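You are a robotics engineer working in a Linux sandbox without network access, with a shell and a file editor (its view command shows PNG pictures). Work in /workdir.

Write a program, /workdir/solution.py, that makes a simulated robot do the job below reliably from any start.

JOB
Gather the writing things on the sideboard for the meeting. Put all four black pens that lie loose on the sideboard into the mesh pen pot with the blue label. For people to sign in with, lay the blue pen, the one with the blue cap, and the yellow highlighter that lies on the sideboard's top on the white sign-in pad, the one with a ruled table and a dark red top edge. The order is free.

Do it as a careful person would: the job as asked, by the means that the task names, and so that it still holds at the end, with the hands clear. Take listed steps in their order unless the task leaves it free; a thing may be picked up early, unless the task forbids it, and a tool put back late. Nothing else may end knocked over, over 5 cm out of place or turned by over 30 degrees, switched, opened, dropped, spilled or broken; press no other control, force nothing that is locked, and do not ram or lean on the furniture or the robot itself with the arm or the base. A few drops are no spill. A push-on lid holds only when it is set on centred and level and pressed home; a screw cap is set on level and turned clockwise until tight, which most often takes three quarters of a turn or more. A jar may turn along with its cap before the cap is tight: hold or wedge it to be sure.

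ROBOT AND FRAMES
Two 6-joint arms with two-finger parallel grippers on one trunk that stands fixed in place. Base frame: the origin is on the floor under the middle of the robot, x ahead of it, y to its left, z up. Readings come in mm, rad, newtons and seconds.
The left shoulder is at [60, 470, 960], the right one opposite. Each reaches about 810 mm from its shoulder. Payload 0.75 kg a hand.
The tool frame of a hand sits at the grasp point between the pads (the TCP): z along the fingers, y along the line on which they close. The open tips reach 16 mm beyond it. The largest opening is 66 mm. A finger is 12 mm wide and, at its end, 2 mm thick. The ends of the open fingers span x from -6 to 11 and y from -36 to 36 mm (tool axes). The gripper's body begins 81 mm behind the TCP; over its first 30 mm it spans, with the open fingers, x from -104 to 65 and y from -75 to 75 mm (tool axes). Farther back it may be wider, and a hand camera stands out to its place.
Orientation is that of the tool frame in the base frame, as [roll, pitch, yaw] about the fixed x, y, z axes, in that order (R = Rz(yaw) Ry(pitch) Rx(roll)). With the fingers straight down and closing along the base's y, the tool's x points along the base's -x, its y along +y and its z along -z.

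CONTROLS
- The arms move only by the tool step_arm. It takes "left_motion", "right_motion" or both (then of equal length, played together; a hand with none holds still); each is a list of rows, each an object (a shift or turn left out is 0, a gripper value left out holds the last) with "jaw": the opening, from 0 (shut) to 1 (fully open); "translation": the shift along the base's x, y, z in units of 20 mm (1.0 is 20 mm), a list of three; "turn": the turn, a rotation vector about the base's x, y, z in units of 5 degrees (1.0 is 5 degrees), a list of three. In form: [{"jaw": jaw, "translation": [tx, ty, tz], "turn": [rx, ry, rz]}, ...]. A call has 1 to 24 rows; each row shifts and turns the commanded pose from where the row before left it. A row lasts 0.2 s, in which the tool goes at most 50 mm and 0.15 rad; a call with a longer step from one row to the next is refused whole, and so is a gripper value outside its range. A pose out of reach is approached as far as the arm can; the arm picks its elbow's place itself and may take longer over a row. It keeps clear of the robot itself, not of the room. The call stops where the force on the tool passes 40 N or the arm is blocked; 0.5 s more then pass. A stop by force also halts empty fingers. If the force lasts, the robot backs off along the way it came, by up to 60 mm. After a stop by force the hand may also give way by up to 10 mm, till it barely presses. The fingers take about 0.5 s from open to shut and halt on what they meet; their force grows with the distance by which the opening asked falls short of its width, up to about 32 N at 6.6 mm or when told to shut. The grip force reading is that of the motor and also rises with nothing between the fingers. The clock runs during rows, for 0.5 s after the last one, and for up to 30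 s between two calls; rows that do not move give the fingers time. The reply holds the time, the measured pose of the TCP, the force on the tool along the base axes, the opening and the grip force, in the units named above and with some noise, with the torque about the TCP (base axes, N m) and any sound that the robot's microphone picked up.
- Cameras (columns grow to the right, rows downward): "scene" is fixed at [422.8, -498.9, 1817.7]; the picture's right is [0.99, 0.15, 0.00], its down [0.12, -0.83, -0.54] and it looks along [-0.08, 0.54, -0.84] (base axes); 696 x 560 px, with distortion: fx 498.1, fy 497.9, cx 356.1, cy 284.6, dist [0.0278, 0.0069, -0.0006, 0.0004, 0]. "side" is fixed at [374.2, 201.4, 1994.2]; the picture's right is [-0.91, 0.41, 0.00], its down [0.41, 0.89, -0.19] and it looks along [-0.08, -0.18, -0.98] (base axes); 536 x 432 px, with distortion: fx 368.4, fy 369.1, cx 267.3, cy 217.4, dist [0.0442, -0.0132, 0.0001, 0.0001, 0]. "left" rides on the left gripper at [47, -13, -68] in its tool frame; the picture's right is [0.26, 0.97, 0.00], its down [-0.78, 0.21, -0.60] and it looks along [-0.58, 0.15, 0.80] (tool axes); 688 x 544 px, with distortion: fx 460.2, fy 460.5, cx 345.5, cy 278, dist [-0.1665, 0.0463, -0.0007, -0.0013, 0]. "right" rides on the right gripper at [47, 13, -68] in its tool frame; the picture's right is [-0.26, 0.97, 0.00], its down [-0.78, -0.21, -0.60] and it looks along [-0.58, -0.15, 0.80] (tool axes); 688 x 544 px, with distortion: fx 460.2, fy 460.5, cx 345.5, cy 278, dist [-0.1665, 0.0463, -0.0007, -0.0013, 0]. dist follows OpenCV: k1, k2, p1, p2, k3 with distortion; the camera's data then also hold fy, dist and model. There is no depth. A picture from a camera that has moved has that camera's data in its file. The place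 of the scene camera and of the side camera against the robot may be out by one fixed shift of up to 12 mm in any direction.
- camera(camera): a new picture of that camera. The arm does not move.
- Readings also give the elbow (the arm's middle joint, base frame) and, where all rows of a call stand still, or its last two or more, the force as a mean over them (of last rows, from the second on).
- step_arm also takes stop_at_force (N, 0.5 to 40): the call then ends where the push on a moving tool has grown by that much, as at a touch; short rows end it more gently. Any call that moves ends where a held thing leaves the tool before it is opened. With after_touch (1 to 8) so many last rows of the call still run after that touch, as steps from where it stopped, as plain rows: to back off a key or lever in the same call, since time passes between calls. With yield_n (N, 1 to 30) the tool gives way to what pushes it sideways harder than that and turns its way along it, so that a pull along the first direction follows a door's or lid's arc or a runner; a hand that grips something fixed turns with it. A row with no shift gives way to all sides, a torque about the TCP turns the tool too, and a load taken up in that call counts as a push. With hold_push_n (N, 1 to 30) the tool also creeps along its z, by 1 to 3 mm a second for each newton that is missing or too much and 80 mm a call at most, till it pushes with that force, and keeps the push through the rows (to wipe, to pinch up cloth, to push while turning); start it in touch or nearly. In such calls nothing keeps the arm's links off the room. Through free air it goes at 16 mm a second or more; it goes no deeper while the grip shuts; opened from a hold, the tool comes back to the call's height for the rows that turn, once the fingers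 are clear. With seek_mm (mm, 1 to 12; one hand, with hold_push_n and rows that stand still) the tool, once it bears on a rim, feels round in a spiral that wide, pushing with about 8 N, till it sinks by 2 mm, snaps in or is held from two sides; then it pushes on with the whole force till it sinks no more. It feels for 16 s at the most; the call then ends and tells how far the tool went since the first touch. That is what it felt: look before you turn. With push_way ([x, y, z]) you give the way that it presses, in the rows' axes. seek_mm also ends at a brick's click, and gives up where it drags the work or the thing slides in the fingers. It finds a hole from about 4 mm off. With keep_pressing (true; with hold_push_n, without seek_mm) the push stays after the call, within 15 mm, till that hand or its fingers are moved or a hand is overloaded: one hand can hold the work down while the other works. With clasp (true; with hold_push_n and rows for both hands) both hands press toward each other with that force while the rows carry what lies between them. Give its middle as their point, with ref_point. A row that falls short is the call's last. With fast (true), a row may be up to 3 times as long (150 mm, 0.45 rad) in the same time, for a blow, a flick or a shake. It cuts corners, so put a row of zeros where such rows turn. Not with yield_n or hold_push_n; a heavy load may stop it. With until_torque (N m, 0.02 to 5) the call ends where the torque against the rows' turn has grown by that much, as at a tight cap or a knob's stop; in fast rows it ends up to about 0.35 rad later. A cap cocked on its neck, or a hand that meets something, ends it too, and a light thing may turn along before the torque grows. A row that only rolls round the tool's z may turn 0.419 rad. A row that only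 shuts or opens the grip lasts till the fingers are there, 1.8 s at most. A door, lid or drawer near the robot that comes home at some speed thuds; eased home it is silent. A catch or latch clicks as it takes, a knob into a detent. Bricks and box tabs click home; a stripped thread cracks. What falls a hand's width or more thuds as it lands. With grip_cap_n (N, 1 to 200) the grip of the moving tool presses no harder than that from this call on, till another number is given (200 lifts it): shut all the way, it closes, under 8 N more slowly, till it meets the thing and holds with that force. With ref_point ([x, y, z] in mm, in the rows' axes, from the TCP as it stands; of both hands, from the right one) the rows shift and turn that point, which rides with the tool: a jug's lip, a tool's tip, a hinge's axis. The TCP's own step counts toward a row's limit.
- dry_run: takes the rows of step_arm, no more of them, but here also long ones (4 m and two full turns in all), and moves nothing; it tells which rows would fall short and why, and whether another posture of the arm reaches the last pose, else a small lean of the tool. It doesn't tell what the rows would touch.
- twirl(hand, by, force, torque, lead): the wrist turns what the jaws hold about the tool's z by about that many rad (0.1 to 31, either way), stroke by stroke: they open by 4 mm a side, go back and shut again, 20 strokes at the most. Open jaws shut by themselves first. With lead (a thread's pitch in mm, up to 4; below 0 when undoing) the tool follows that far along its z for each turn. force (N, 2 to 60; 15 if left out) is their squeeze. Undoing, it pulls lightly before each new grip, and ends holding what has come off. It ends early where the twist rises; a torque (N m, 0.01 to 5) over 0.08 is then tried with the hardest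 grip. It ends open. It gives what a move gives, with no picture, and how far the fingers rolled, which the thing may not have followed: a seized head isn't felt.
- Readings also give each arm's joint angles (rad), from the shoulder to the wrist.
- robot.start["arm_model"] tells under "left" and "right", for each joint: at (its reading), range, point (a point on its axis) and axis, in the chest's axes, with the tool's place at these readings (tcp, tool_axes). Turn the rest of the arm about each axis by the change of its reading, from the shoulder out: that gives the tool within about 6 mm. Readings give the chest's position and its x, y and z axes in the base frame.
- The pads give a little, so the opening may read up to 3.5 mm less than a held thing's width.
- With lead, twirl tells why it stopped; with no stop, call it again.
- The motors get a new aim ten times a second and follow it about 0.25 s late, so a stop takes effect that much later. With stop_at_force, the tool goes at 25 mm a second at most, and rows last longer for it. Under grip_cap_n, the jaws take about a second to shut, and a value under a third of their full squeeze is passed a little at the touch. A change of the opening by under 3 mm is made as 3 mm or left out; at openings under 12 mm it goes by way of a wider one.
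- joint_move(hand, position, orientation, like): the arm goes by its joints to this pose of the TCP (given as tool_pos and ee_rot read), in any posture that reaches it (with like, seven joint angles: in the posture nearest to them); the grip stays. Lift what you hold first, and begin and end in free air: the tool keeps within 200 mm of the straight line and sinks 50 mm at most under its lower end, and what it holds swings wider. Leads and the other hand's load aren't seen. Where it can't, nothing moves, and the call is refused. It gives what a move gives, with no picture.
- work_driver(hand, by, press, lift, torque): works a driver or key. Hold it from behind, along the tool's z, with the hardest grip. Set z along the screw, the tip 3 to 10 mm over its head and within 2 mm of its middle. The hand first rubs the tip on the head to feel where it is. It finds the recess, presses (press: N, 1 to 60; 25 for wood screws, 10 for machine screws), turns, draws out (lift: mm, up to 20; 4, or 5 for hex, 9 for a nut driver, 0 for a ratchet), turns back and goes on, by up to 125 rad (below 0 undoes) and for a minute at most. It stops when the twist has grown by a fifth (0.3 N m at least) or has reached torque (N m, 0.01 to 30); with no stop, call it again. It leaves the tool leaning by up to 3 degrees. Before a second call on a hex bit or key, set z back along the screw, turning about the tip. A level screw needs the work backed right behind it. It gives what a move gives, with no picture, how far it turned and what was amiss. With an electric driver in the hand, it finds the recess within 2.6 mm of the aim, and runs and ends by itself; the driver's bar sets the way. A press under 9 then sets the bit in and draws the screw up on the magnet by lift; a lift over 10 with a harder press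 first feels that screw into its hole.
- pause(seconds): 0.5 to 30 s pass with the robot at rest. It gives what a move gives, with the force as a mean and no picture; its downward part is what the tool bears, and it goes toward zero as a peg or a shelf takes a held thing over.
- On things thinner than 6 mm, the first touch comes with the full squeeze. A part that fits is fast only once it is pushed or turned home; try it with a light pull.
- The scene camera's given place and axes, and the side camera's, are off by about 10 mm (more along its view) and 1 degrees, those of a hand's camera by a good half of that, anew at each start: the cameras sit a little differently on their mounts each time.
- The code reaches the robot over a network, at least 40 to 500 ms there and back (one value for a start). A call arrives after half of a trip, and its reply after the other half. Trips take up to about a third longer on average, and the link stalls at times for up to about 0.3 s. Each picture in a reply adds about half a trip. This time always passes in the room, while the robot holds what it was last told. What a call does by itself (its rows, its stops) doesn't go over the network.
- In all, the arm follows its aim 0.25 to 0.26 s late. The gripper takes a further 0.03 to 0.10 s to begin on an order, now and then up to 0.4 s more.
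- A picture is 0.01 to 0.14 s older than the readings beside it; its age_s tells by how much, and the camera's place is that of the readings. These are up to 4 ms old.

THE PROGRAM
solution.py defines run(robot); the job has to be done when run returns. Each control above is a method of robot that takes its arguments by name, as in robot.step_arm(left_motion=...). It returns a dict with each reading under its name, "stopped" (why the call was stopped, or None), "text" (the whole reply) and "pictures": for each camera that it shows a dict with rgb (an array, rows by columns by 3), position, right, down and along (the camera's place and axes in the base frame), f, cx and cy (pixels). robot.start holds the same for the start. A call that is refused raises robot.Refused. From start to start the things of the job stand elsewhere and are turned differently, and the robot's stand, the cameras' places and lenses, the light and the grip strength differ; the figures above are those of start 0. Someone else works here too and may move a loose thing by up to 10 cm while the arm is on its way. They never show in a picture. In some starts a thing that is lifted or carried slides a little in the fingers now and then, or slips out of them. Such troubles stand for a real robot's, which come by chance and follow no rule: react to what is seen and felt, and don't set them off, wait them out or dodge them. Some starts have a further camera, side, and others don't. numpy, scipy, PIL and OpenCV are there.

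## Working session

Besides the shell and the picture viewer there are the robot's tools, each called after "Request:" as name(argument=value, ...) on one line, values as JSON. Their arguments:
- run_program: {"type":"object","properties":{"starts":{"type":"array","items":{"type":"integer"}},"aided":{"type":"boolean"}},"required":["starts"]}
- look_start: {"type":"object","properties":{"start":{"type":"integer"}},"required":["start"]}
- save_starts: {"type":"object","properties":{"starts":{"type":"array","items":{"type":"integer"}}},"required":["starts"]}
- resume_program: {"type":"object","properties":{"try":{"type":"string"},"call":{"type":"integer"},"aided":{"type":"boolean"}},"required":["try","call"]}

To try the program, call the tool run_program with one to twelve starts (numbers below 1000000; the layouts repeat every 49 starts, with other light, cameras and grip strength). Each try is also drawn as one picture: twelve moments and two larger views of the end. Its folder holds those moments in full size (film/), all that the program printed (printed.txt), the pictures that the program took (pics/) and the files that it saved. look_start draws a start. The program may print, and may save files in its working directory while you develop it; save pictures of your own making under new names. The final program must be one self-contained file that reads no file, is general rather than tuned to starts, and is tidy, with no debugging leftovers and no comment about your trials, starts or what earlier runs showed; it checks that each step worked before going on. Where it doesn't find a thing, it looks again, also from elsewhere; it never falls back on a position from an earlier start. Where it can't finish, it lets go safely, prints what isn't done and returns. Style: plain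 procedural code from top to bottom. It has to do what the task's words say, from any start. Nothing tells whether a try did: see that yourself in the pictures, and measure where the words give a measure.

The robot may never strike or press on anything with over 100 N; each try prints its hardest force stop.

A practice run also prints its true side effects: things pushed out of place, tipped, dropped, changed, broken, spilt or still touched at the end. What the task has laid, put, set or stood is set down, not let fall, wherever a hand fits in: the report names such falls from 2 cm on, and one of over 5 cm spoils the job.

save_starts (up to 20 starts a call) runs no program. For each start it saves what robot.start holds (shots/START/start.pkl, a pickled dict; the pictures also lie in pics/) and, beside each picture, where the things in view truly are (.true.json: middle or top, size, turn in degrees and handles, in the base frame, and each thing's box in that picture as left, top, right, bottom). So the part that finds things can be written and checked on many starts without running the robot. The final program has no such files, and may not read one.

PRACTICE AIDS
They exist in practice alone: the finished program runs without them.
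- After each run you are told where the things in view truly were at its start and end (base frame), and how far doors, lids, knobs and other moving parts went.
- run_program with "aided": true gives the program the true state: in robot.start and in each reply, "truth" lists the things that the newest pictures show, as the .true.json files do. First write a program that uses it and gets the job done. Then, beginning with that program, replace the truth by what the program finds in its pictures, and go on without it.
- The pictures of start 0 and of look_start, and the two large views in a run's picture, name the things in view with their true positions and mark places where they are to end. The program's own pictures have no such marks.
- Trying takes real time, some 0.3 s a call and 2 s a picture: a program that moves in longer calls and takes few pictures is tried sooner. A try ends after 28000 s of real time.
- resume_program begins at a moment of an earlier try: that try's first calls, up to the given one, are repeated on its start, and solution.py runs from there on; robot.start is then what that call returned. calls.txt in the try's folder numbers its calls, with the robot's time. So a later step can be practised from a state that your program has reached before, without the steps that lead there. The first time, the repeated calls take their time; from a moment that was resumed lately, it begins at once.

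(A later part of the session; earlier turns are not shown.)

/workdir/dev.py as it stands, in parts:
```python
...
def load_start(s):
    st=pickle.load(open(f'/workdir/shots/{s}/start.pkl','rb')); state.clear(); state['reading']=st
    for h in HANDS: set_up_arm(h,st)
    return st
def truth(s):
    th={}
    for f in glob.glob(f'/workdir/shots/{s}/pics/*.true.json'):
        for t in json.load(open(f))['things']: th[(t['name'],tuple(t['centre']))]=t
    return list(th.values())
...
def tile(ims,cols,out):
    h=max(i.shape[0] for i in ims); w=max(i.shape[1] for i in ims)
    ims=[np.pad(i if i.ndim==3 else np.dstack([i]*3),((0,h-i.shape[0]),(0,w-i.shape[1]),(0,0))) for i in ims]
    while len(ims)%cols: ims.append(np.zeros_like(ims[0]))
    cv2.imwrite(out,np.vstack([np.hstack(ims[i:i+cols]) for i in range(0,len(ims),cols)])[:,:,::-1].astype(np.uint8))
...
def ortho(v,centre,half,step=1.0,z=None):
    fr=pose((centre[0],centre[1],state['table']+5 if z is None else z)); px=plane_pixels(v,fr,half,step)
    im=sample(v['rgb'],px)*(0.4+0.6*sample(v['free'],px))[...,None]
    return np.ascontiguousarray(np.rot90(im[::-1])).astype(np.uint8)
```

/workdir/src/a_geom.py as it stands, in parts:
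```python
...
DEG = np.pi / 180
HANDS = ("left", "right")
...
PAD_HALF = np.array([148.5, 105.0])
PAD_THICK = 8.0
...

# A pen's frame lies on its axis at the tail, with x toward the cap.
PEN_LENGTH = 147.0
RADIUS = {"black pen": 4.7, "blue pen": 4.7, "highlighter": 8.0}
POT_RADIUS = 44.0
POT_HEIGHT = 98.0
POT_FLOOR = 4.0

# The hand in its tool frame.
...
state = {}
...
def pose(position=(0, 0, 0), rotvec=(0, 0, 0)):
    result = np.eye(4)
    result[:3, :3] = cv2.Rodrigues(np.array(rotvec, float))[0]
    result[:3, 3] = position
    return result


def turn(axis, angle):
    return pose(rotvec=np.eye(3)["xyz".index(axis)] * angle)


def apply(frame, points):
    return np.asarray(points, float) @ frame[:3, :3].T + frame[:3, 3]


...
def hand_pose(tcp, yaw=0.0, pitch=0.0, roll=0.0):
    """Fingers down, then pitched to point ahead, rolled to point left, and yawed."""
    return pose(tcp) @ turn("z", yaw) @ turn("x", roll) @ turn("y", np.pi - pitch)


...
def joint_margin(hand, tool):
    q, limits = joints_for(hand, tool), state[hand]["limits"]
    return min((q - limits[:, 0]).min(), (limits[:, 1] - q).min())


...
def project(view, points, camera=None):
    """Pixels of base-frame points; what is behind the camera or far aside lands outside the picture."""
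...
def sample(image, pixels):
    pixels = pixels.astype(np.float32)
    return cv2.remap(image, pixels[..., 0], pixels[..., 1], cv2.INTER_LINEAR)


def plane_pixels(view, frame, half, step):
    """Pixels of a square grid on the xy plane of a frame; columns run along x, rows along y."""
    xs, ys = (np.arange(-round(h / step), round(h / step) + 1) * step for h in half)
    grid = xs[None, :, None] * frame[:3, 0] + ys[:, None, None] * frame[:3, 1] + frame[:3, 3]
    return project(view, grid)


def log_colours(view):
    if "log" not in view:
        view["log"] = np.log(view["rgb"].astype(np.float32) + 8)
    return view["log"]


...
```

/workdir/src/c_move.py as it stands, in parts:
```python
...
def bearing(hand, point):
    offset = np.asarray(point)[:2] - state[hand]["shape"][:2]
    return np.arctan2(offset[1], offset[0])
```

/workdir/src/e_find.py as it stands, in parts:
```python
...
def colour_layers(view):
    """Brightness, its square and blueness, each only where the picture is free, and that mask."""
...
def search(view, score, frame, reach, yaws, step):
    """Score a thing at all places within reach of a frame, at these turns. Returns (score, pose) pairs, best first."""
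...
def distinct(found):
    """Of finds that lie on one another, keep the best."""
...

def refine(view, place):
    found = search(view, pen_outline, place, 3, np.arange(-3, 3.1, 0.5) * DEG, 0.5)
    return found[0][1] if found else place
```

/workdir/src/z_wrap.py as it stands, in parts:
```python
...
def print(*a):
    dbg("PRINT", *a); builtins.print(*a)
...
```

View /workdir/v/a.png

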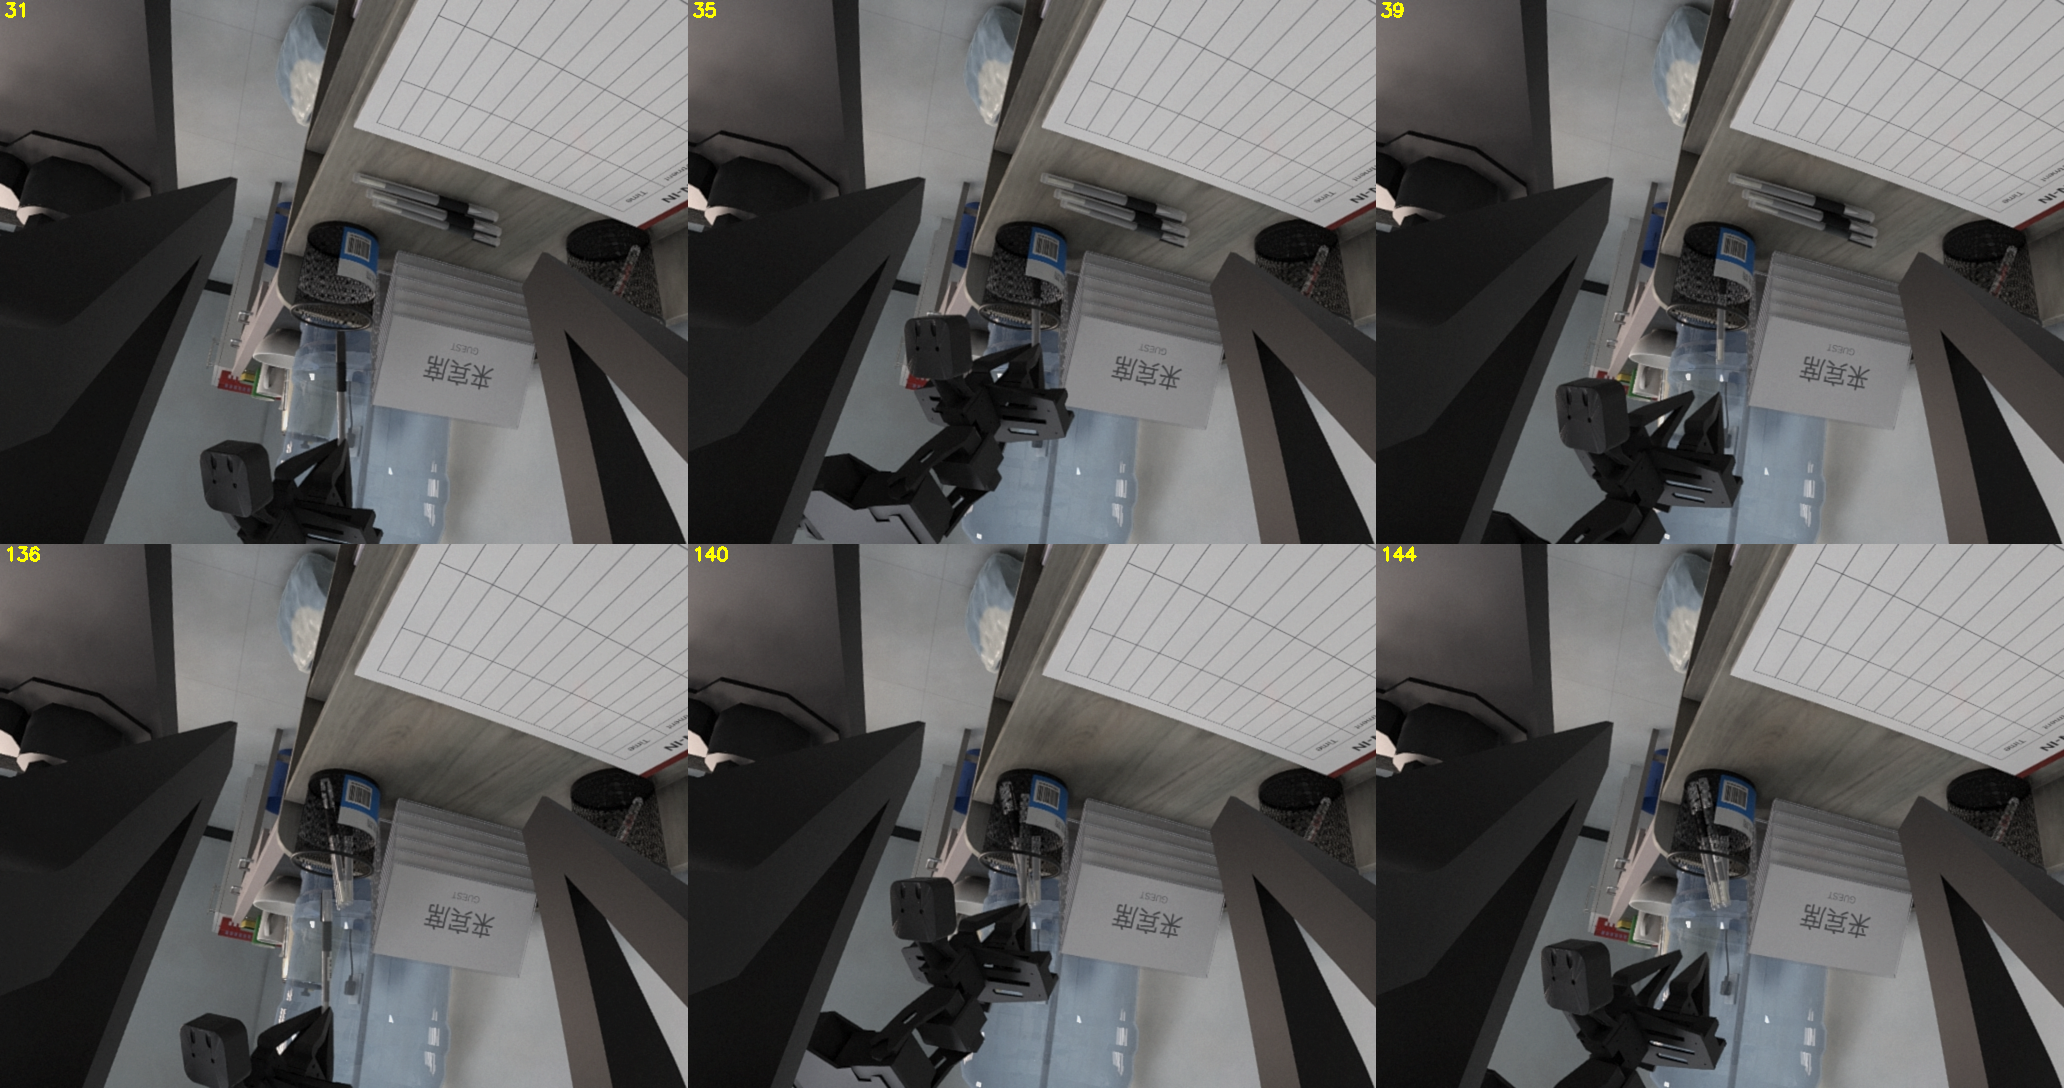

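```bash
cd /workdir && rm src/f_pots.py && python - <<'E'
import re
a=open('src/a_geom.py').read()
a=a.replace('''# A pen's frame lies on its axis at the tail, with x toward the cap.
PEN_LENGTH = 147.0
RADIUS = {"black pen": 4.7, "blue pen": 4.7, "highlighter": 8.0}
POT_RADIUS = 44.0
POT_HEIGHT = 98.0
POT_FLOOR = 4.0
''','''# A thing's frame lies on its axis at one end, with x toward the other. A pen's lies at the tail.
BLACK, BLUE, YELLOW = "black pen", "blue pen", "highlighter"
LENGTH = {BLACK: 147.0, BLUE: 147.0, YELLOW: 124.0}
RADIUS = {BLACK: 4.7, BLUE: 4.7, YELLOW: 8.0}
BLACK_PENS = 4
POT_RADIUS = 44.0
POT_HEIGHT = 98.0
POT_FLOOR = 4.0
FULL_POT = (54.0, 138.0)  # radius and height of a pot with pens standing in it
''')
open('src/a_geom.py','w').write(a)

e=open('src/e_find.py').read()
e=e[:e.index('def refine(')]
e+='''def axis_points(kind, place):
    return apply(place, np.linspace((0, 0, 0), (LENGTH[kind], 0, 0), 31))


def middle_of(thing):
    return apply(thing["place"], (LENGTH[thing["kind"]] / 2, 0, 0))


def on_pad(points, margin=0.0):
    return (abs(apply(np.linalg.inv(state["pad"]), points)[..., :2]) < PAD_HALF - margin).all()


def on_top(point):
    """Tells whether a point is over the sideboard, which is little deeper than the pad is long."""
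    return -20 < apply(np.linalg.inv(state["top"]), point)[0] + PAD_HALF[0] < 2 * PAD_HALF[0] + 40


def settle(view, kind, place):
    """Slide the ends of a find along their rays to the height at which they rest on the top or on the pad."""
    points, camera = axis_points(kind, place), view["pose"][:3, 3]
    heights = [state["table"] + RADIUS[kind] + PAD_THICK * (on_pad(points[15]) or on_pad(points[end])) for end in (0, -1)]
    first, last = (camera + (end - camera) * (height - camera[2]) / (end[2] - camera[2])
                   for end, height in zip(points[[0, -1]], heights))
    x, y, z = last - first
    return pose(first) @ turn("z", np.arctan2(y, x)) @ turn("y", -np.arctan2(z, np.hypot(x, y)))


def pen_kind(view, place):
    """Tell a pen by the colour of its cap, or by that of its refill where the cap is hidden. Red ones give None."""
    _, _, blueness, free = sample(colour_layers(view), project(view, axis_points(BLACK, place))[None])[0].T
    stub, refill, cap = (blueness[part].sum() / free[part].sum() if free[part].mean() > 0.5 else np.nan
                         for part in (slice(2, 6), slice(8, 16), slice(25, 30)))
    tint = 2 * (refill - stub - 0.08) if np.isnan(cap) else cap - stub
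    return BLUE if tint > 0.35 else BLACK if tint > -0.35 else None


def pens_in(view, middle, reach):
    frame, pens = pose((*middle[:2], state["table"] + RADIUS[BLACK] + PAD_THICK * on_pad(middle))), []
    for score, place in distinct(search(view, pen_score, frame, reach, np.arange(0, 360, 3) * DEG, 1.5))[:8]:
        if score > 0.5:
            sharper = search(view, pen_outline, settle(view, BLACK, place), 3, np.arange(-3, 3.1, 0.5) * DEG, 0.5)
            if sharper and pen_kind(view, sharper[0][1]):
                pens.append({"kind": pen_kind(view, sharper[0][1]), "place": sharper[0][1], "score": score})
    return pens


def highlighters_in(view, middle, reach):
    """Yellow sticks that have a highlighter's size at the height of the top."""
    frame, half = pose((*middle[:2], state["table"] + RADIUS[YELLOW])), int(reach + LENGTH[YELLOW] / 2)
    pixels = plane_pixels(view, frame, (half, half), 1.0)
    red, green, blue = cv2.split(cv2.GaussianBlur(sample(log_colours(view), pixels), (0, 0), 1.0))
    yellow = (green - blue > 0.6) & (abs(red - green - 0.05) < 0.3) & (sample(view["free"], pixels) > 0.99)
    labels, _ = ndimage.label(cv2.morphologyEx(np.uint8(yellow), cv2.MORPH_CLOSE, np.ones((5, 5))))
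    found = []
    for label in np.nonzero(np.bincount(labels.ravel())[1:] > 1000)[0] + 1:
        cells = np.argwhere(labels == label)[:, ::-1] - half
        variances, axes = np.linalg.eigh(np.cov(cells.T))
        width, length = np.sqrt(12 * variances)
        if -14 < length - LENGTH[YELLOW] < 30 and width < 36:
            yaw = np.arctan(axes[1, 1] / (axes[0, 1] or 1e-9))
            place = frame @ pose((*cells.mean(0), 0), (0, 0, yaw)) @ pose((-LENGTH[YELLOW] / 2, 0, 0))
            found.append({"kind": YELLOW, "place": settle(view, YELLOW, place), "score": 1.0})
    return found


def pot_scores(view, middle, reach):
    """For cells 2 mm apart round a place: how well a black foot ring and rim fit, and how much of them is in sight."""
    offsets, border = np.arange(-reach, reach + 1, 2), 27
    foot, rim = (sample(colour_layers(view), plane_pixels(view, pose((*middle[:2], state["table"] + height)),
                                                          [reach + 2 * border] * 2, 2)) for height in (1, POT_HEIGHT - 2))
    foot, rim = (np.where(flat[..., 3] > 0.99, flat[..., 0], np.nan) for flat in (foot, rim))
    to_camera = view["pose"][:2, 3] - np.dstack(np.meshgrid(middle[0] + offsets, middle[1] + offsets))
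    score, seen = np.zeros((2, len(offsets), len(offsets)))

    def ring(flat, outside):
        column, row = np.round(outward * (POT_RADIUS + outside) / 2).astype(int) + border
        return flat[row:row + len(offsets), column:column + len(offsets)]

    for angle in np.arange(0, 360, 10) * DEG:
        outward = np.array([np.cos(angle), np.sin(angle)])
        foot_edge = np.minimum(ring(foot, -0.5), ring(foot, 7)) - ring(foot, -6.5)
        rim_edge = np.fmax(ring(rim, 5), ring(rim, -9)) - ring(rim, -2)
        cue = np.where(to_camera @ outward > -0.1 * (view["pose"][2, 3] - state["table"]), foot_edge / 0.5, rim_edge / 0.25)
        score += np.nan_to_num(np.clip(cue, -1, 1))
        seen += np.isfinite(cue)
    return score / 36, seen / 36


def pots_in(views, middle, reach):
    """Where pots stand round a place, by all these pictures together."""
    score, seen = np.sum([pot_scores(view, middle, reach) for view in views], axis=0)
    fit = cv2.GaussianBlur(score / np.maximum(seen, 0.7), (0, 0), 0.7)
    peaks = np.argwhere((fit > 0.64) & (fit == ndimage.maximum_filter(fit, 41)))
    places = [middle[:2] + 2 * peak[::-1] - reach for peak in sorted(peaks, key=lambda peak: -fit[tuple(peak)])]
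    return [at for at in places if on_top((*at, state["table"]))]


def label_blue(views, at):
    """The largest share of a pot's wall that shows blue in one of these pictures."""
    angles, heights = np.meshgrid(np.arange(0, 360, 6) * DEG, np.arange(10, 36, 4))
    wall = np.dstack([at[0] + 41.5 * np.cos(angles), at[1] + 41.5 * np.sin(angles), state["table"] + heights])
    return max((sample(colour_layers(view), project(view, wall))[..., 2] > 0.7).mean() for view in views)


def pot_size(pot):
    return FULL_POT if pot["full"] else (POT_RADIUS, POT_HEIGHT)


def without_pots(view):
    """The same picture, with the pots and what stands in them no longer counted as free."""
    free, angles = view["free"].copy(), np.arange(0, 360, 15) * DEG
    circle = np.c_[np.cos(angles), np.sin(angles), 0 * angles]
    for pot in state["pots"]:
        radius, height = pot_size(pot)
        outline = np.r_[circle * (POT_RADIUS - 3), circle * radius + (0, 0, height)] + (*pot["at"], state["table"])
        if (apply(np.linalg.inv(view["pose"]), outline)[:, 2] > 20).all():
            cv2.fillConvexPoly(free, cv2.convexHull(project(view, outline).astype(np.int32)), 0)
    return {**{key: value for key, value in view.items() if key != "layers"}, "free": free}
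'''
open('src/e_find.py','w').write(e)
E
cat > t25.py <<'E'
from dev import *
V=pickle.load(open('views.pkl','rb')); state['table']=900
for run in sorted({v['run'] for v in V}):
    s=int(run.split('start')[1]); pot=np.array([t for t in truth(s) if t['name']=='blue-labelled pen pot'][0]['centre'])
    vs=[v for v in V if v['run']==run]; state['pad']=vs[0]['pad']; state['top']=state['pad']@pose((0,0,-8)); pad=state['pad'][:3,3]
    for v in vs: v['free']=v['free'].astype(np.float32)
    for hs in (('right',),('left',),HANDS):
        w=[v for v in vs if v['hand'] in hs]; t=time.time()
        print(run,hs,len(w),[((at-pad[:2]).round(),(at-pot[:2]).round() if at[1]-pad[1]<-200 else '',round(label_blue(w,at),2)) for at in pots_in(w,pad,450)],round(time.time()-t,1))
    print('  single:',[ (v['hand'][0],v['i'],[(at-pot[:2]).round() for at in pots_in([v],pot,120)]) for v in vs if pot_scores(v,pot,2)[1].max()>0.6])
    state['pots']=[{'at':pot[:2],'full':False},{'at':pad[:2]+(144,-148),'full':True}]
    for v in vs[::4]:
        th=pens_in(without_pots(v),pad+(-60,-60,0),200)+highlighters_in(v,pad+(0,200,0),300)
        print('   ',v['hand'][0],v['i'],[(t['kind'],round(t['score'],2),(middle_of(t)-pad).round()[:2]) for t in th])
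    for v in vs: v.clear()
    V=[v for v in V if v]
E
python t25.py
```

```text
004_start0 ('right',) 16 [(array([ 142., -148.]), '', np.float64(0.0)), (array([ -96., -294.]), array([2., 7.]), np.float64(0.06))] 1.9
004_start0 ('left',) 10 [(array([ 140., -150.]), '', np.float64(0.0))] 1.2
004_start0 ('left', 'right') 26 [(array([ 142., -148.]), '', np.float64(0.0)), (array([ -96., -294.]), array([2., 7.]), np.float64(0.06))] 2.7
  single: [('r', 42, []), ('r', 48, [array([0., 6.])])]
    r 3 [('black pen', np.float64(1.07), array([ -55., -166.])), ('black pen', np.float64(1.0), array([ -33., -190.])), ('black pen', np.float64(0.96), array([ -24., -205.])), ('black pen', np.float64(0.96), array([ -40., -154.]))]
    r 15 [('black pen', np.float64(1.04), array([ -40., -154.])), ('black pen', np.float64(1.02), array([ -35., -192.])), ('black pen', np.float64(0.95), array([ -54., -167.])), ('black pen', np.float64(0.72), array([ -22., -207.]))]
    r 27 [('black pen', np.float64(1.1), array([ -55., -165.])), ('black pen', np.float64(0.93), array([ -34., -190.])), ('black pen', np.float64(0.64), array([ -26., -204.]))]
    r 39 []
    l 51 []
    l 61 [('blue pen', np.float64(1.08), array([-120.,  120.]))]
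    l 73 []
004_start17 ('right',) 16 [(array([ 142., -148.]), '', np.float64(0.0))] 1.6
004_start17 ('left',) 10 [(array([ 140., -148.]), '', np.float64(0.0))] 1.0
004_start17 ('left', 'right') 26 [(array([ 142., -148.]), '', np.float64(0.0))] 2.3
  single: [('r', 3, []), ('r', 41, []), ('r', 47, [])]
    r 3 [('black pen', np.float64(1.03), array([ -52., -166.])), ('black pen', np.float64(1.0), array([ -32., -189.])), ('black pen', np.float64(0.98), array([ -22., -204.])), ('black pen', np.float64(0.92), array([ -38., -153.]))]
    r 14 [('black pen', np.float64(1.01), array([ -40., -153.])), ('black pen', np.float64(0.98), array([ -32., -189.])), ('black pen', np.float64(0.75), array([ -20., -207.]))]
    r 26 [('black pen', np.float64(1.08), array([ -53., -166.])), ('black pen', np.float64(0.99), array([ -33., -190.])), ('black pen', np.float64(0.72), array([ -21., -205.]))]
    r 38 []
    l 50 [('highlighter', 1.0, array([-115.,  418.]))]
    l 62 [('blue pen', np.float64(1.02), array([-119.,  119.]))]
    l 74 [('black pen', np.float64(0.51), array([140.,   8.]))]
004_start7 ('right',) 16 [(array([ 142., -148.]), '', np.float64(0.0))] 1.8
004_start7 ('left',) 10 [(array([ 142., -150.]), '', np.float64(0.0))] 1.0
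004_start7 ('left', 'right') 26 [(array([ 142., -148.]), '', np.float64(0.0))] 2.5
  single: [('r', 3, []), ('r', 40, []), ('r', 46, [])]
    r 3 [('black pen', np.float64(1.16), array([ -33., -189.])), ('black pen', np.float64(1.12), array([ -53., -165.])), ('black pen', np.float64(1.09), array([ -40., -153.])), ('black pen', np.float64(1.08), array([ -22., -204.]))]
    r 14 [('black pen', np.float64(1.11), array([ -40., -154.]))]
    r 26 [('black pen', np.float64(1.19), array([ -53., -167.])), ('black pen', np.float64(1.08), array([ -33., -190.]))]
    r 37 []
    l 49 []
    l 61 [('blue pen', np.float64(0.97), array([-119.,  120.]))]
    l 73 []
006_start12 ('right',) 16 [(array([ 142., -148.]), '', np.float64(0.0))] 1.7
006_start12 ('left',) 16 [(array([-104., -332.]), array([0., 3.]), np.float64(0.81)), (array([ 144., -148.]), '', np.float64(0.0))] 1.9
006_start12 ('left', 'right') 32 [(array([-104., -332.]), array([0., 3.]), np.float64(0.81)), (array([ 142., -148.]), '', np.float64(0.0))] 3.7
  single: [('l', 58, [array([-2.,  6.])]), ('l', 60, [array([-2.,  4.])]), ('l', 64, [array([0., 2.])]), ('l', 66, [array([-2.,  4.])]), ('l', 68, [array([-2.,  4.])]), ('l', 72, [array([-2.,  4.])]), ('l', 88, [array([ 0., -4.])])]
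    r 2 [('black pen', np.float64(1.05), array([ -39., -153.])), ('black pen', np.float64(1.0), array([ -33., -189.])), ('black pen', np.float64(0.95), array([ -52., -165.])), ('black pen', np.float64(0.77), array([ -22., -204.]))]
    r 10 [('black pen', np.float64(1.08), array([ -39., -153.])), ('black pen', np.float64(0.95), array([ -52., -165.])), ('black pen', np.float64(0.5), array([-235.,   12.]))]
    r 18 [('black pen', np.float64(1.09), array([ -55., -165.])), ('black pen', np.float64(1.02), array([-119.,  120.])), ('black pen', np.float64(0.97), array([ -40., -152.])), ('black pen', np.float64(0.52), array([ -63., -151.]))]
    r 26 [('blue pen', np.float64(1.15), array([-114.,  117.]))]
    l 58 [('black pen', np.float64(0.89), array([ -41., -152.])), ('black pen', np.float64(0.83), array([ -35., -188.])), ('black pen', np.float64(0.82), array([ -55., -167.])), ('black pen', np.float64(0.8), array([ -24., -208.]))]
    l 66 [('blue pen', np.float64(0.89), array([-120.,  119.])), ('black pen', np.float64(0.88), array([ -43., -154.])), ('black pen', np.float64(0.77), array([ -36., -193.])), ('black pen', np.float64(0.75), array([ -57., -167.])), ('black pen', np.float64(0.56), array([  70., -299.])), ('black pen', np.float64(0.52), array([ -25., -212.]))]
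    l 74 [('blue pen', np.float64(1.02), array([-115.,  118.])), ('black pen', np.float64(0.94), array([ -38., -156.])), ('black pen', np.float64(0.92), array([ -32., -192.])), ('black pen', np.float64(0.76), array([ -21., -209.]))]
    l 82 [('blue pen', np.float64(1.03), array([-114.,  118.]))]
006_start4 ('right',) 16 [(array([ 142., -148.]), '', np.float64(0.0))] 1.8
006_start4 ('left',) 16 [(array([-106., -302.]), array([0., 4.]), np.float64(0.58)), (array([ 144., -150.]), '', np.float64(0.0))] 1.8
006_start4 ('left', 'right') 32 [(array([-106., -302.]), array([0., 4.]), np.float64(0.58)), (array([ 142., -148.]), '', np.float64(0.0))] 3.3
  single: [('l', 73, [array([0., 2.])]), ('l', 79, [array([0., 4.])]), ('l', 85, [array([0., 2.])]), ('l', 89, [array([-2.,  4.])])]
    r 3 []
    r 11 []
    r 19 [('blue pen', np.float64(1.07), array([-117.,  122.]))]
    r 27 [('black pen', np.float64(1.06), array([ -21., -204.])), ('black pen', np.float64(1.02), array([ -33., -189.])), ('black pen', np.float64(0.95), array([ -39., -153.])), ('black pen', np.float64(0.88), array([ -51., -165.])), ('black pen', np.float64(0.59), array([157.,  61.])), ('black pen', np.float64(0.5), array([152., 108.]))]
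    l 59 []
    l 67 [('black pen', np.float64(0.52), array([-154., -166.]))]
    l 75 [('blue pen', np.float64(0.91), array([-115.,  118.])), ('black pen', np.float64(0.67), array([-212., -114.])), ('black pen', np.float64(0.57), array([-209., -119.]))]
    l 83 [('blue pen', np.float64(0.93), array([-119.,  118.])), ('black pen', np.float64(0.82), array([ -41., -158.])), ('black pen', np.float64(0.54), array([ -33., -195.]))]
```

```bash
cd /workdir && python - <<'E'
e=open('src/e_find.py').read()
e=e.replace("for height in (1, POT_HEIGHT - 2))","for height in (3, POT_HEIGHT - 2))")
e=e.replace("np.minimum(ring(foot, -0.5), ring(foot, 7)) - ring(foot, -6.5)","np.minimum(ring(foot, 2), ring(foot, 8)) - np.minimum(ring(foot, -3.5), ring(foot, -6))")
open('src/e_find.py','w').write(e)
E
cat > t26.py <<'E'
from dev import *
V=pickle.load(open('views.pkl','rb')); state['table']=900; ims=[]
for v in V:
    s=int(v['run'].split('start')[1]); pot=np.array([t for t in truth(s) if t['name']=='blue-labelled pen pot'][0]['centre'])
    v['free']=v['free'].astype(np.float32); pad=v['pad'][:3,3]; state['pad']=v['pad']
    sc,seen=pot_scores(v,pot,12)
    if seen[6,6]>0.45:
        sc=cv2.GaussianBlur(sc,(0,0),0.7); r,c=np.unravel_index(sc.argmax(),sc.shape); print(s,v['hand'][0],v['i'],round(sc.max(),2),round(seen[r,c],2),2*c-12,2*r-12)
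        if v['hand']=='right':
            for z in (903,996):
                im=ortho(v,pot,(70,70),0.5,z=z); im=np.clip(im*(200/np.percentile(v['rgb'],80)),0,255).astype(np.uint8); cv2.circle(im,(140,140),88,(255,255,0),1); ims.append(im)
    pl=pose(pad+(-46,118,-3.3),(0,0,np.pi)); _,_,b,f=sample(colour_layers(v),project(v,axis_points(BLACK,pl))[None])[0].T
    if f[2:22].min()>0.9: print('      blue',s,v['hand'][0],v['i'],[round(float(b[p].sum()/max(f[p].sum(),1e-3)),2) for p in (slice(2,6),slice(8,16),slice(25,30))],f[25:30].mean().round(2))
    v.clear()
tile(ims[:24],6,'v/a.png')
E
python t26.py | sort | awk 'NR%2==0 || !/blue/'
```

```text
      blue 0 l 58 [-0.06, 0.25, 0.0] 0.0
      blue 0 l 67 [-0.09, 0.11, 0.0] 0.0
      blue 12 l 60 [-0.03, 0.34, 1.08] 1.0
      blue 12 l 66 [-0.04, 0.31, 1.18] 0.03
      blue 12 l 72 [-0.03, 0.3, 1.17] 1.0
      blue 12 l 76 [-0.03, 0.31, 0.0] 0.0
      blue 12 l 84 [-0.02, 0.25, 0.0] 0.0
      blue 12 r 14 [0.02, 0.1, 0.99] 0.19
      blue 12 r 18 [0.01, 0.18, 1.05] 0.15
      blue 12 r 28 [0.01, 0.3, 1.18] 1.0
      blue 12 r 6 [-0.01, 0.26, 0.0] 0.0
      blue 17 l 59 [-0.11, 0.21, 0.0] 0.0
      blue 17 l 68 [-0.12, 0.09, 1.04] 0.2
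      blue 4 l 71 [0.03, 0.3, 0.0] 0.0
      blue 4 l 75 [0.04, 0.39, 0.0] 0.0
      blue 4 l 83 [0.03, 0.38, 1.23] 0.4
      blue 4 l 87 [0.03, 0.38, 0.0] 0.0
      blue 4 r 13 [-0.04, 0.24, 0.0] 0.0
      blue 7 l 55 [-0.11, 0.18, 0.98] 0.6
      blue 7 l 61 [-0.11, 0.11, 1.08] 1.0
      blue 7 l 70 [-0.08, 0.19, 1.0] 1.0
0 r 3 0.47 0.56 0 6
0 r 42 0.54 0.67 2 4
0 r 48 0.53 0.72 0 -4
12 l 58 0.82 1.0 -2 6
12 l 60 0.86 1.0 -2 4
12 l 64 0.89 1.0 2 6
12 l 66 0.9 1.0 -2 4
12 l 68 0.88 1.0 -2 6
12 l 72 0.88 1.0 -2 12
12 l 88 0.92 1.0 0 -4
17 r 3 0.49 0.69 4 6
17 r 41 0.5 0.75 4 6
17 r 47 0.55 0.72 -2 4
4 l 73 0.54 0.58 0 2
4 l 79 0.64 0.72 0 4
4 l 83 0.45 0.5 -2 4
4 l 85 0.9 1.0 2 6
4 l 89 0.72 0.75 -2 2
7 r 3 0.5 0.61 -6 -2
7 r 40 0.53 0.64 -6 -2
7 r 46 0.44 0.72 -2 4
```

View /workdir/v/a.png

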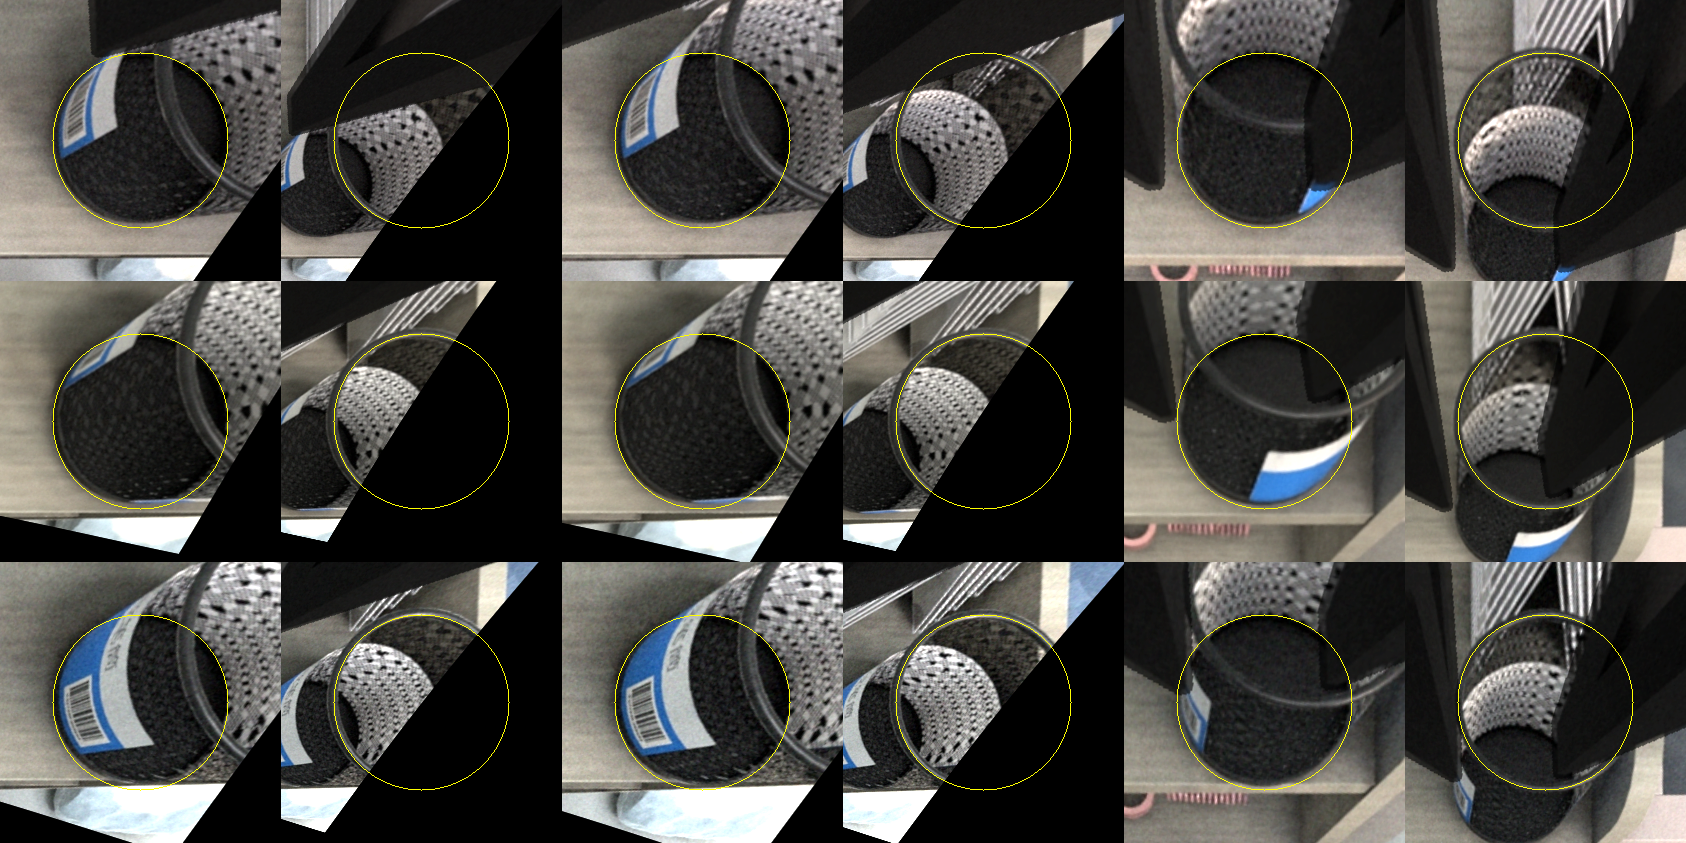

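```bash
cd /workdir && python - <<'E'
e=open('src/e_find.py').read()
e=e.replace("np.minimum(ring(foot, 2), ring(foot, 8)) - np.minimum(ring(foot, -3.5), ring(foot, -6))","np.minimum(ring(foot, 3), ring(foot, 8)) - np.minimum(ring(foot, -1.5), ring(foot, -3.5))")
e=e.replace("np.fmax(ring(rim, 5), ring(rim, -9)) - ring(rim, -2)","np.fmax(ring(rim, 6), ring(rim, -8)) - ring(rim, -1)")
e=e.replace("if free[part].mean() > 0.5 else np.nan","if free[part].mean() > 0.1 else np.nan").replace("tint = 2 * (refill - stub - 0.08)","tint = 2 * (refill - stub)")
e=e.replace("np.maximum(seen, 0.7), (0, 0), 0.7)","np.maximum(seen, 0.65), (0, 0), 0.7)")
open('src/e_find.py','w').write(e)
E
python t26.py | sort | grep -v blue; python - <<'E'
from dev import *
# reach study for the left arm
load_start(4); 
for pad in ((510,-21),(510,-121),(610,-21),(610,-121)):
    print(pad)
    for name,p in (('blue',(pad[0]-119,pad[1]+118)),('hl',(pad[0]-118,pad[1]+418))):
        print('  ',name,[(pitch,[round(float(joint_margin('left',hand_pose((*p,916),0,pitch*DEG,roll*DEG))),2) for roll in (0,-12,-20)]) for pitch in (-15,0,15,30,45)])
    for p in ((-60,70),(-60,30),(0,40),(0,0)):
        q=(pad[0]+p[0],pad[1]+p[1])
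        print('  ',p,[(pitch,round(float(joint_margin('left',hand_pose((*q,924),bearing('left',q),pitch*DEG))),2)) for pitch in (0,15,30,45,55)])
E
```

```text
0 r 3 0.46 0.53 2 2
0 r 42 0.49 0.67 2 4
0 r 48 0.56 0.64 2 -2
12 l 58 0.75 1.0 -2 6
12 l 60 0.84 1.0 -2 2
12 l 64 0.82 1.0 0 2
12 l 66 0.84 1.0 -2 4
12 l 68 0.84 1.0 -2 4
12 l 72 0.8 1.0 -2 6
12 l 88 0.89 1.0 0 -4
17 r 3 0.48 0.69 4 2
17 r 41 0.51 0.72 4 2
17 r 47 0.49 0.72 2 2
4 l 73 0.51 0.58 0 2
4 l 79 0.64 0.72 0 4
4 l 83 0.45 0.5 -2 6
4 l 85 0.85 1.0 2 2
4 l 89 0.7 0.75 -2 2
7 r 3 0.46 0.64 4 2
7 r 40 0.47 0.67 4 2
7 r 46 0.36 0.67 2 -2
(510, -21)
   blue [(-15, [0.53, 0.63, 0.69]), (0, [0.68, 0.78, 0.73]), (15, [0.78, 0.6, 0.43]), (30, [0.67, 0.42, 0.24]), (45, [0.61, 0.42, 0.3])]
   hl [(-15, [0.83, 0.85, 0.84]), (0, [0.83, 0.8, 0.82]), (15, [0.53, 0.49, 0.51]), (30, [0.21, 0.13, 0.17]), (45, [0.01, -0.23, -0.08])]
   (-60, 70) [(0, 0.05), (15, 0.59), (30, 0.45), (45, 0.02), (55, -0.23)]
   (-60, 30) [(0, -0.3), (15, 0.35), (30, 0.52), (45, 0.08), (55, -0.21)]
   (0, 40) [(0, -0.3), (15, -0.3), (30, 0.51), (45, 0.16), (55, -0.14)]
   (0, 0) [(0, -0.3), (15, -0.3), (30, 0.26), (45, 0.24), (55, -0.07)]
(510, -121)
   blue [(-15, [-0.3, 0.07, 0.34]), (0, [0.02, 0.44, 0.57]), (15, [0.4, 0.6, 0.59]), (30, [0.55, 0.62, 0.43]), (45, [0.57, 0.59, 0.45])]
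   hl [(-15, [0.8, 0.88, 0.91]), (0, [0.87, 0.77, 0.73]), (15, [0.58, 0.45, 0.4]), (30, [0.34, 0.14, 0.03]), (45, [0.27, 0.06, -0.05])]
   (-60, 70) [(0, -0.3), (15, -0.3), (30, 0.41), (45, 0.19), (55, -0.11)]
   (-60, 30) [(0, -0.3), (15, -0.3), (30, -0.0), (45, 0.3), (55, -0.02)]
   (0, 40) [(0, -0.3), (15, -0.3), (30, -0.3), (45, 0.29), (55, 0.08)]
   (0, 0) [(0, -0.3), (15, -0.3), (30, -0.3), (45, -0.3), (55, 0.23)]
(610, -21)
   blue [(-15, [-0.3, -0.14, 0.18]), (0, [0.15, 0.44, 0.55]), (15, [0.54, 0.64, 0.59]), (30, [0.65, 0.46, 0.29]), (45, [0.54, 0.33, 0.19])]
   hl [(-15, [0.65, 0.67, 0.67]), (0, [0.88, 0.89, 0.88]), (15, [0.6, 0.57, 0.59]), (30, [0.24, 0.19, 0.22]), (45, [-0.06, -0.2, -0.07])]
   (-60, 70) [(0, -0.3), (15, -0.3), (30, 0.46), (45, 0.18), (55, -0.12)]
   (-60, 30) [(0, -0.3), (15, -0.3), (30, 0.17), (45, 0.26), (55, -0.05)]
   (0, 40) [(0, -0.3), (15, -0.3), (30, -0.3), (45, 0.29), (55, 0.08)]
   (0, 0) [(0, -0.3), (15, -0.3), (30, -0.3), (45, -0.21), (55, 0.19)]
(610, -121)
   blue [(-15, [-0.3, -0.3, -0.3]), (0, [-0.3, -0.3, -0.3]), (15, [-0.3, 0.11, 0.36]), (30, [0.13, 0.45, 0.51]), (45, [0.4, 0.5, 0.4])]
   hl [(-15, [0.59, 0.65, 0.67]), (0, [0.79, 0.83, 0.84]), (15, [0.67, 0.56, 0.51]), (30, [0.35, 0.19, 0.13]), (45, [0.16, -0.06, -0.19])]
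   (-60, 70) [(0, -0.3), (15, -0.3), (30, -0.3), (45, 0.24), (55, 0.09)]
   (-60, 30) [(0, -0.3), (15, -0.3), (30, -0.3), (45, -0.3), (55, 0.21)]
   (0, 40) [(0, -0.3), (15, -0.3), (30, -0.3), (45, -0.3), (55, -0.3)]
   (0, 0) [(0, -0.3), (15, -0.3), (30, -0.3), (45, -0.3), (55, -0.3)]
```

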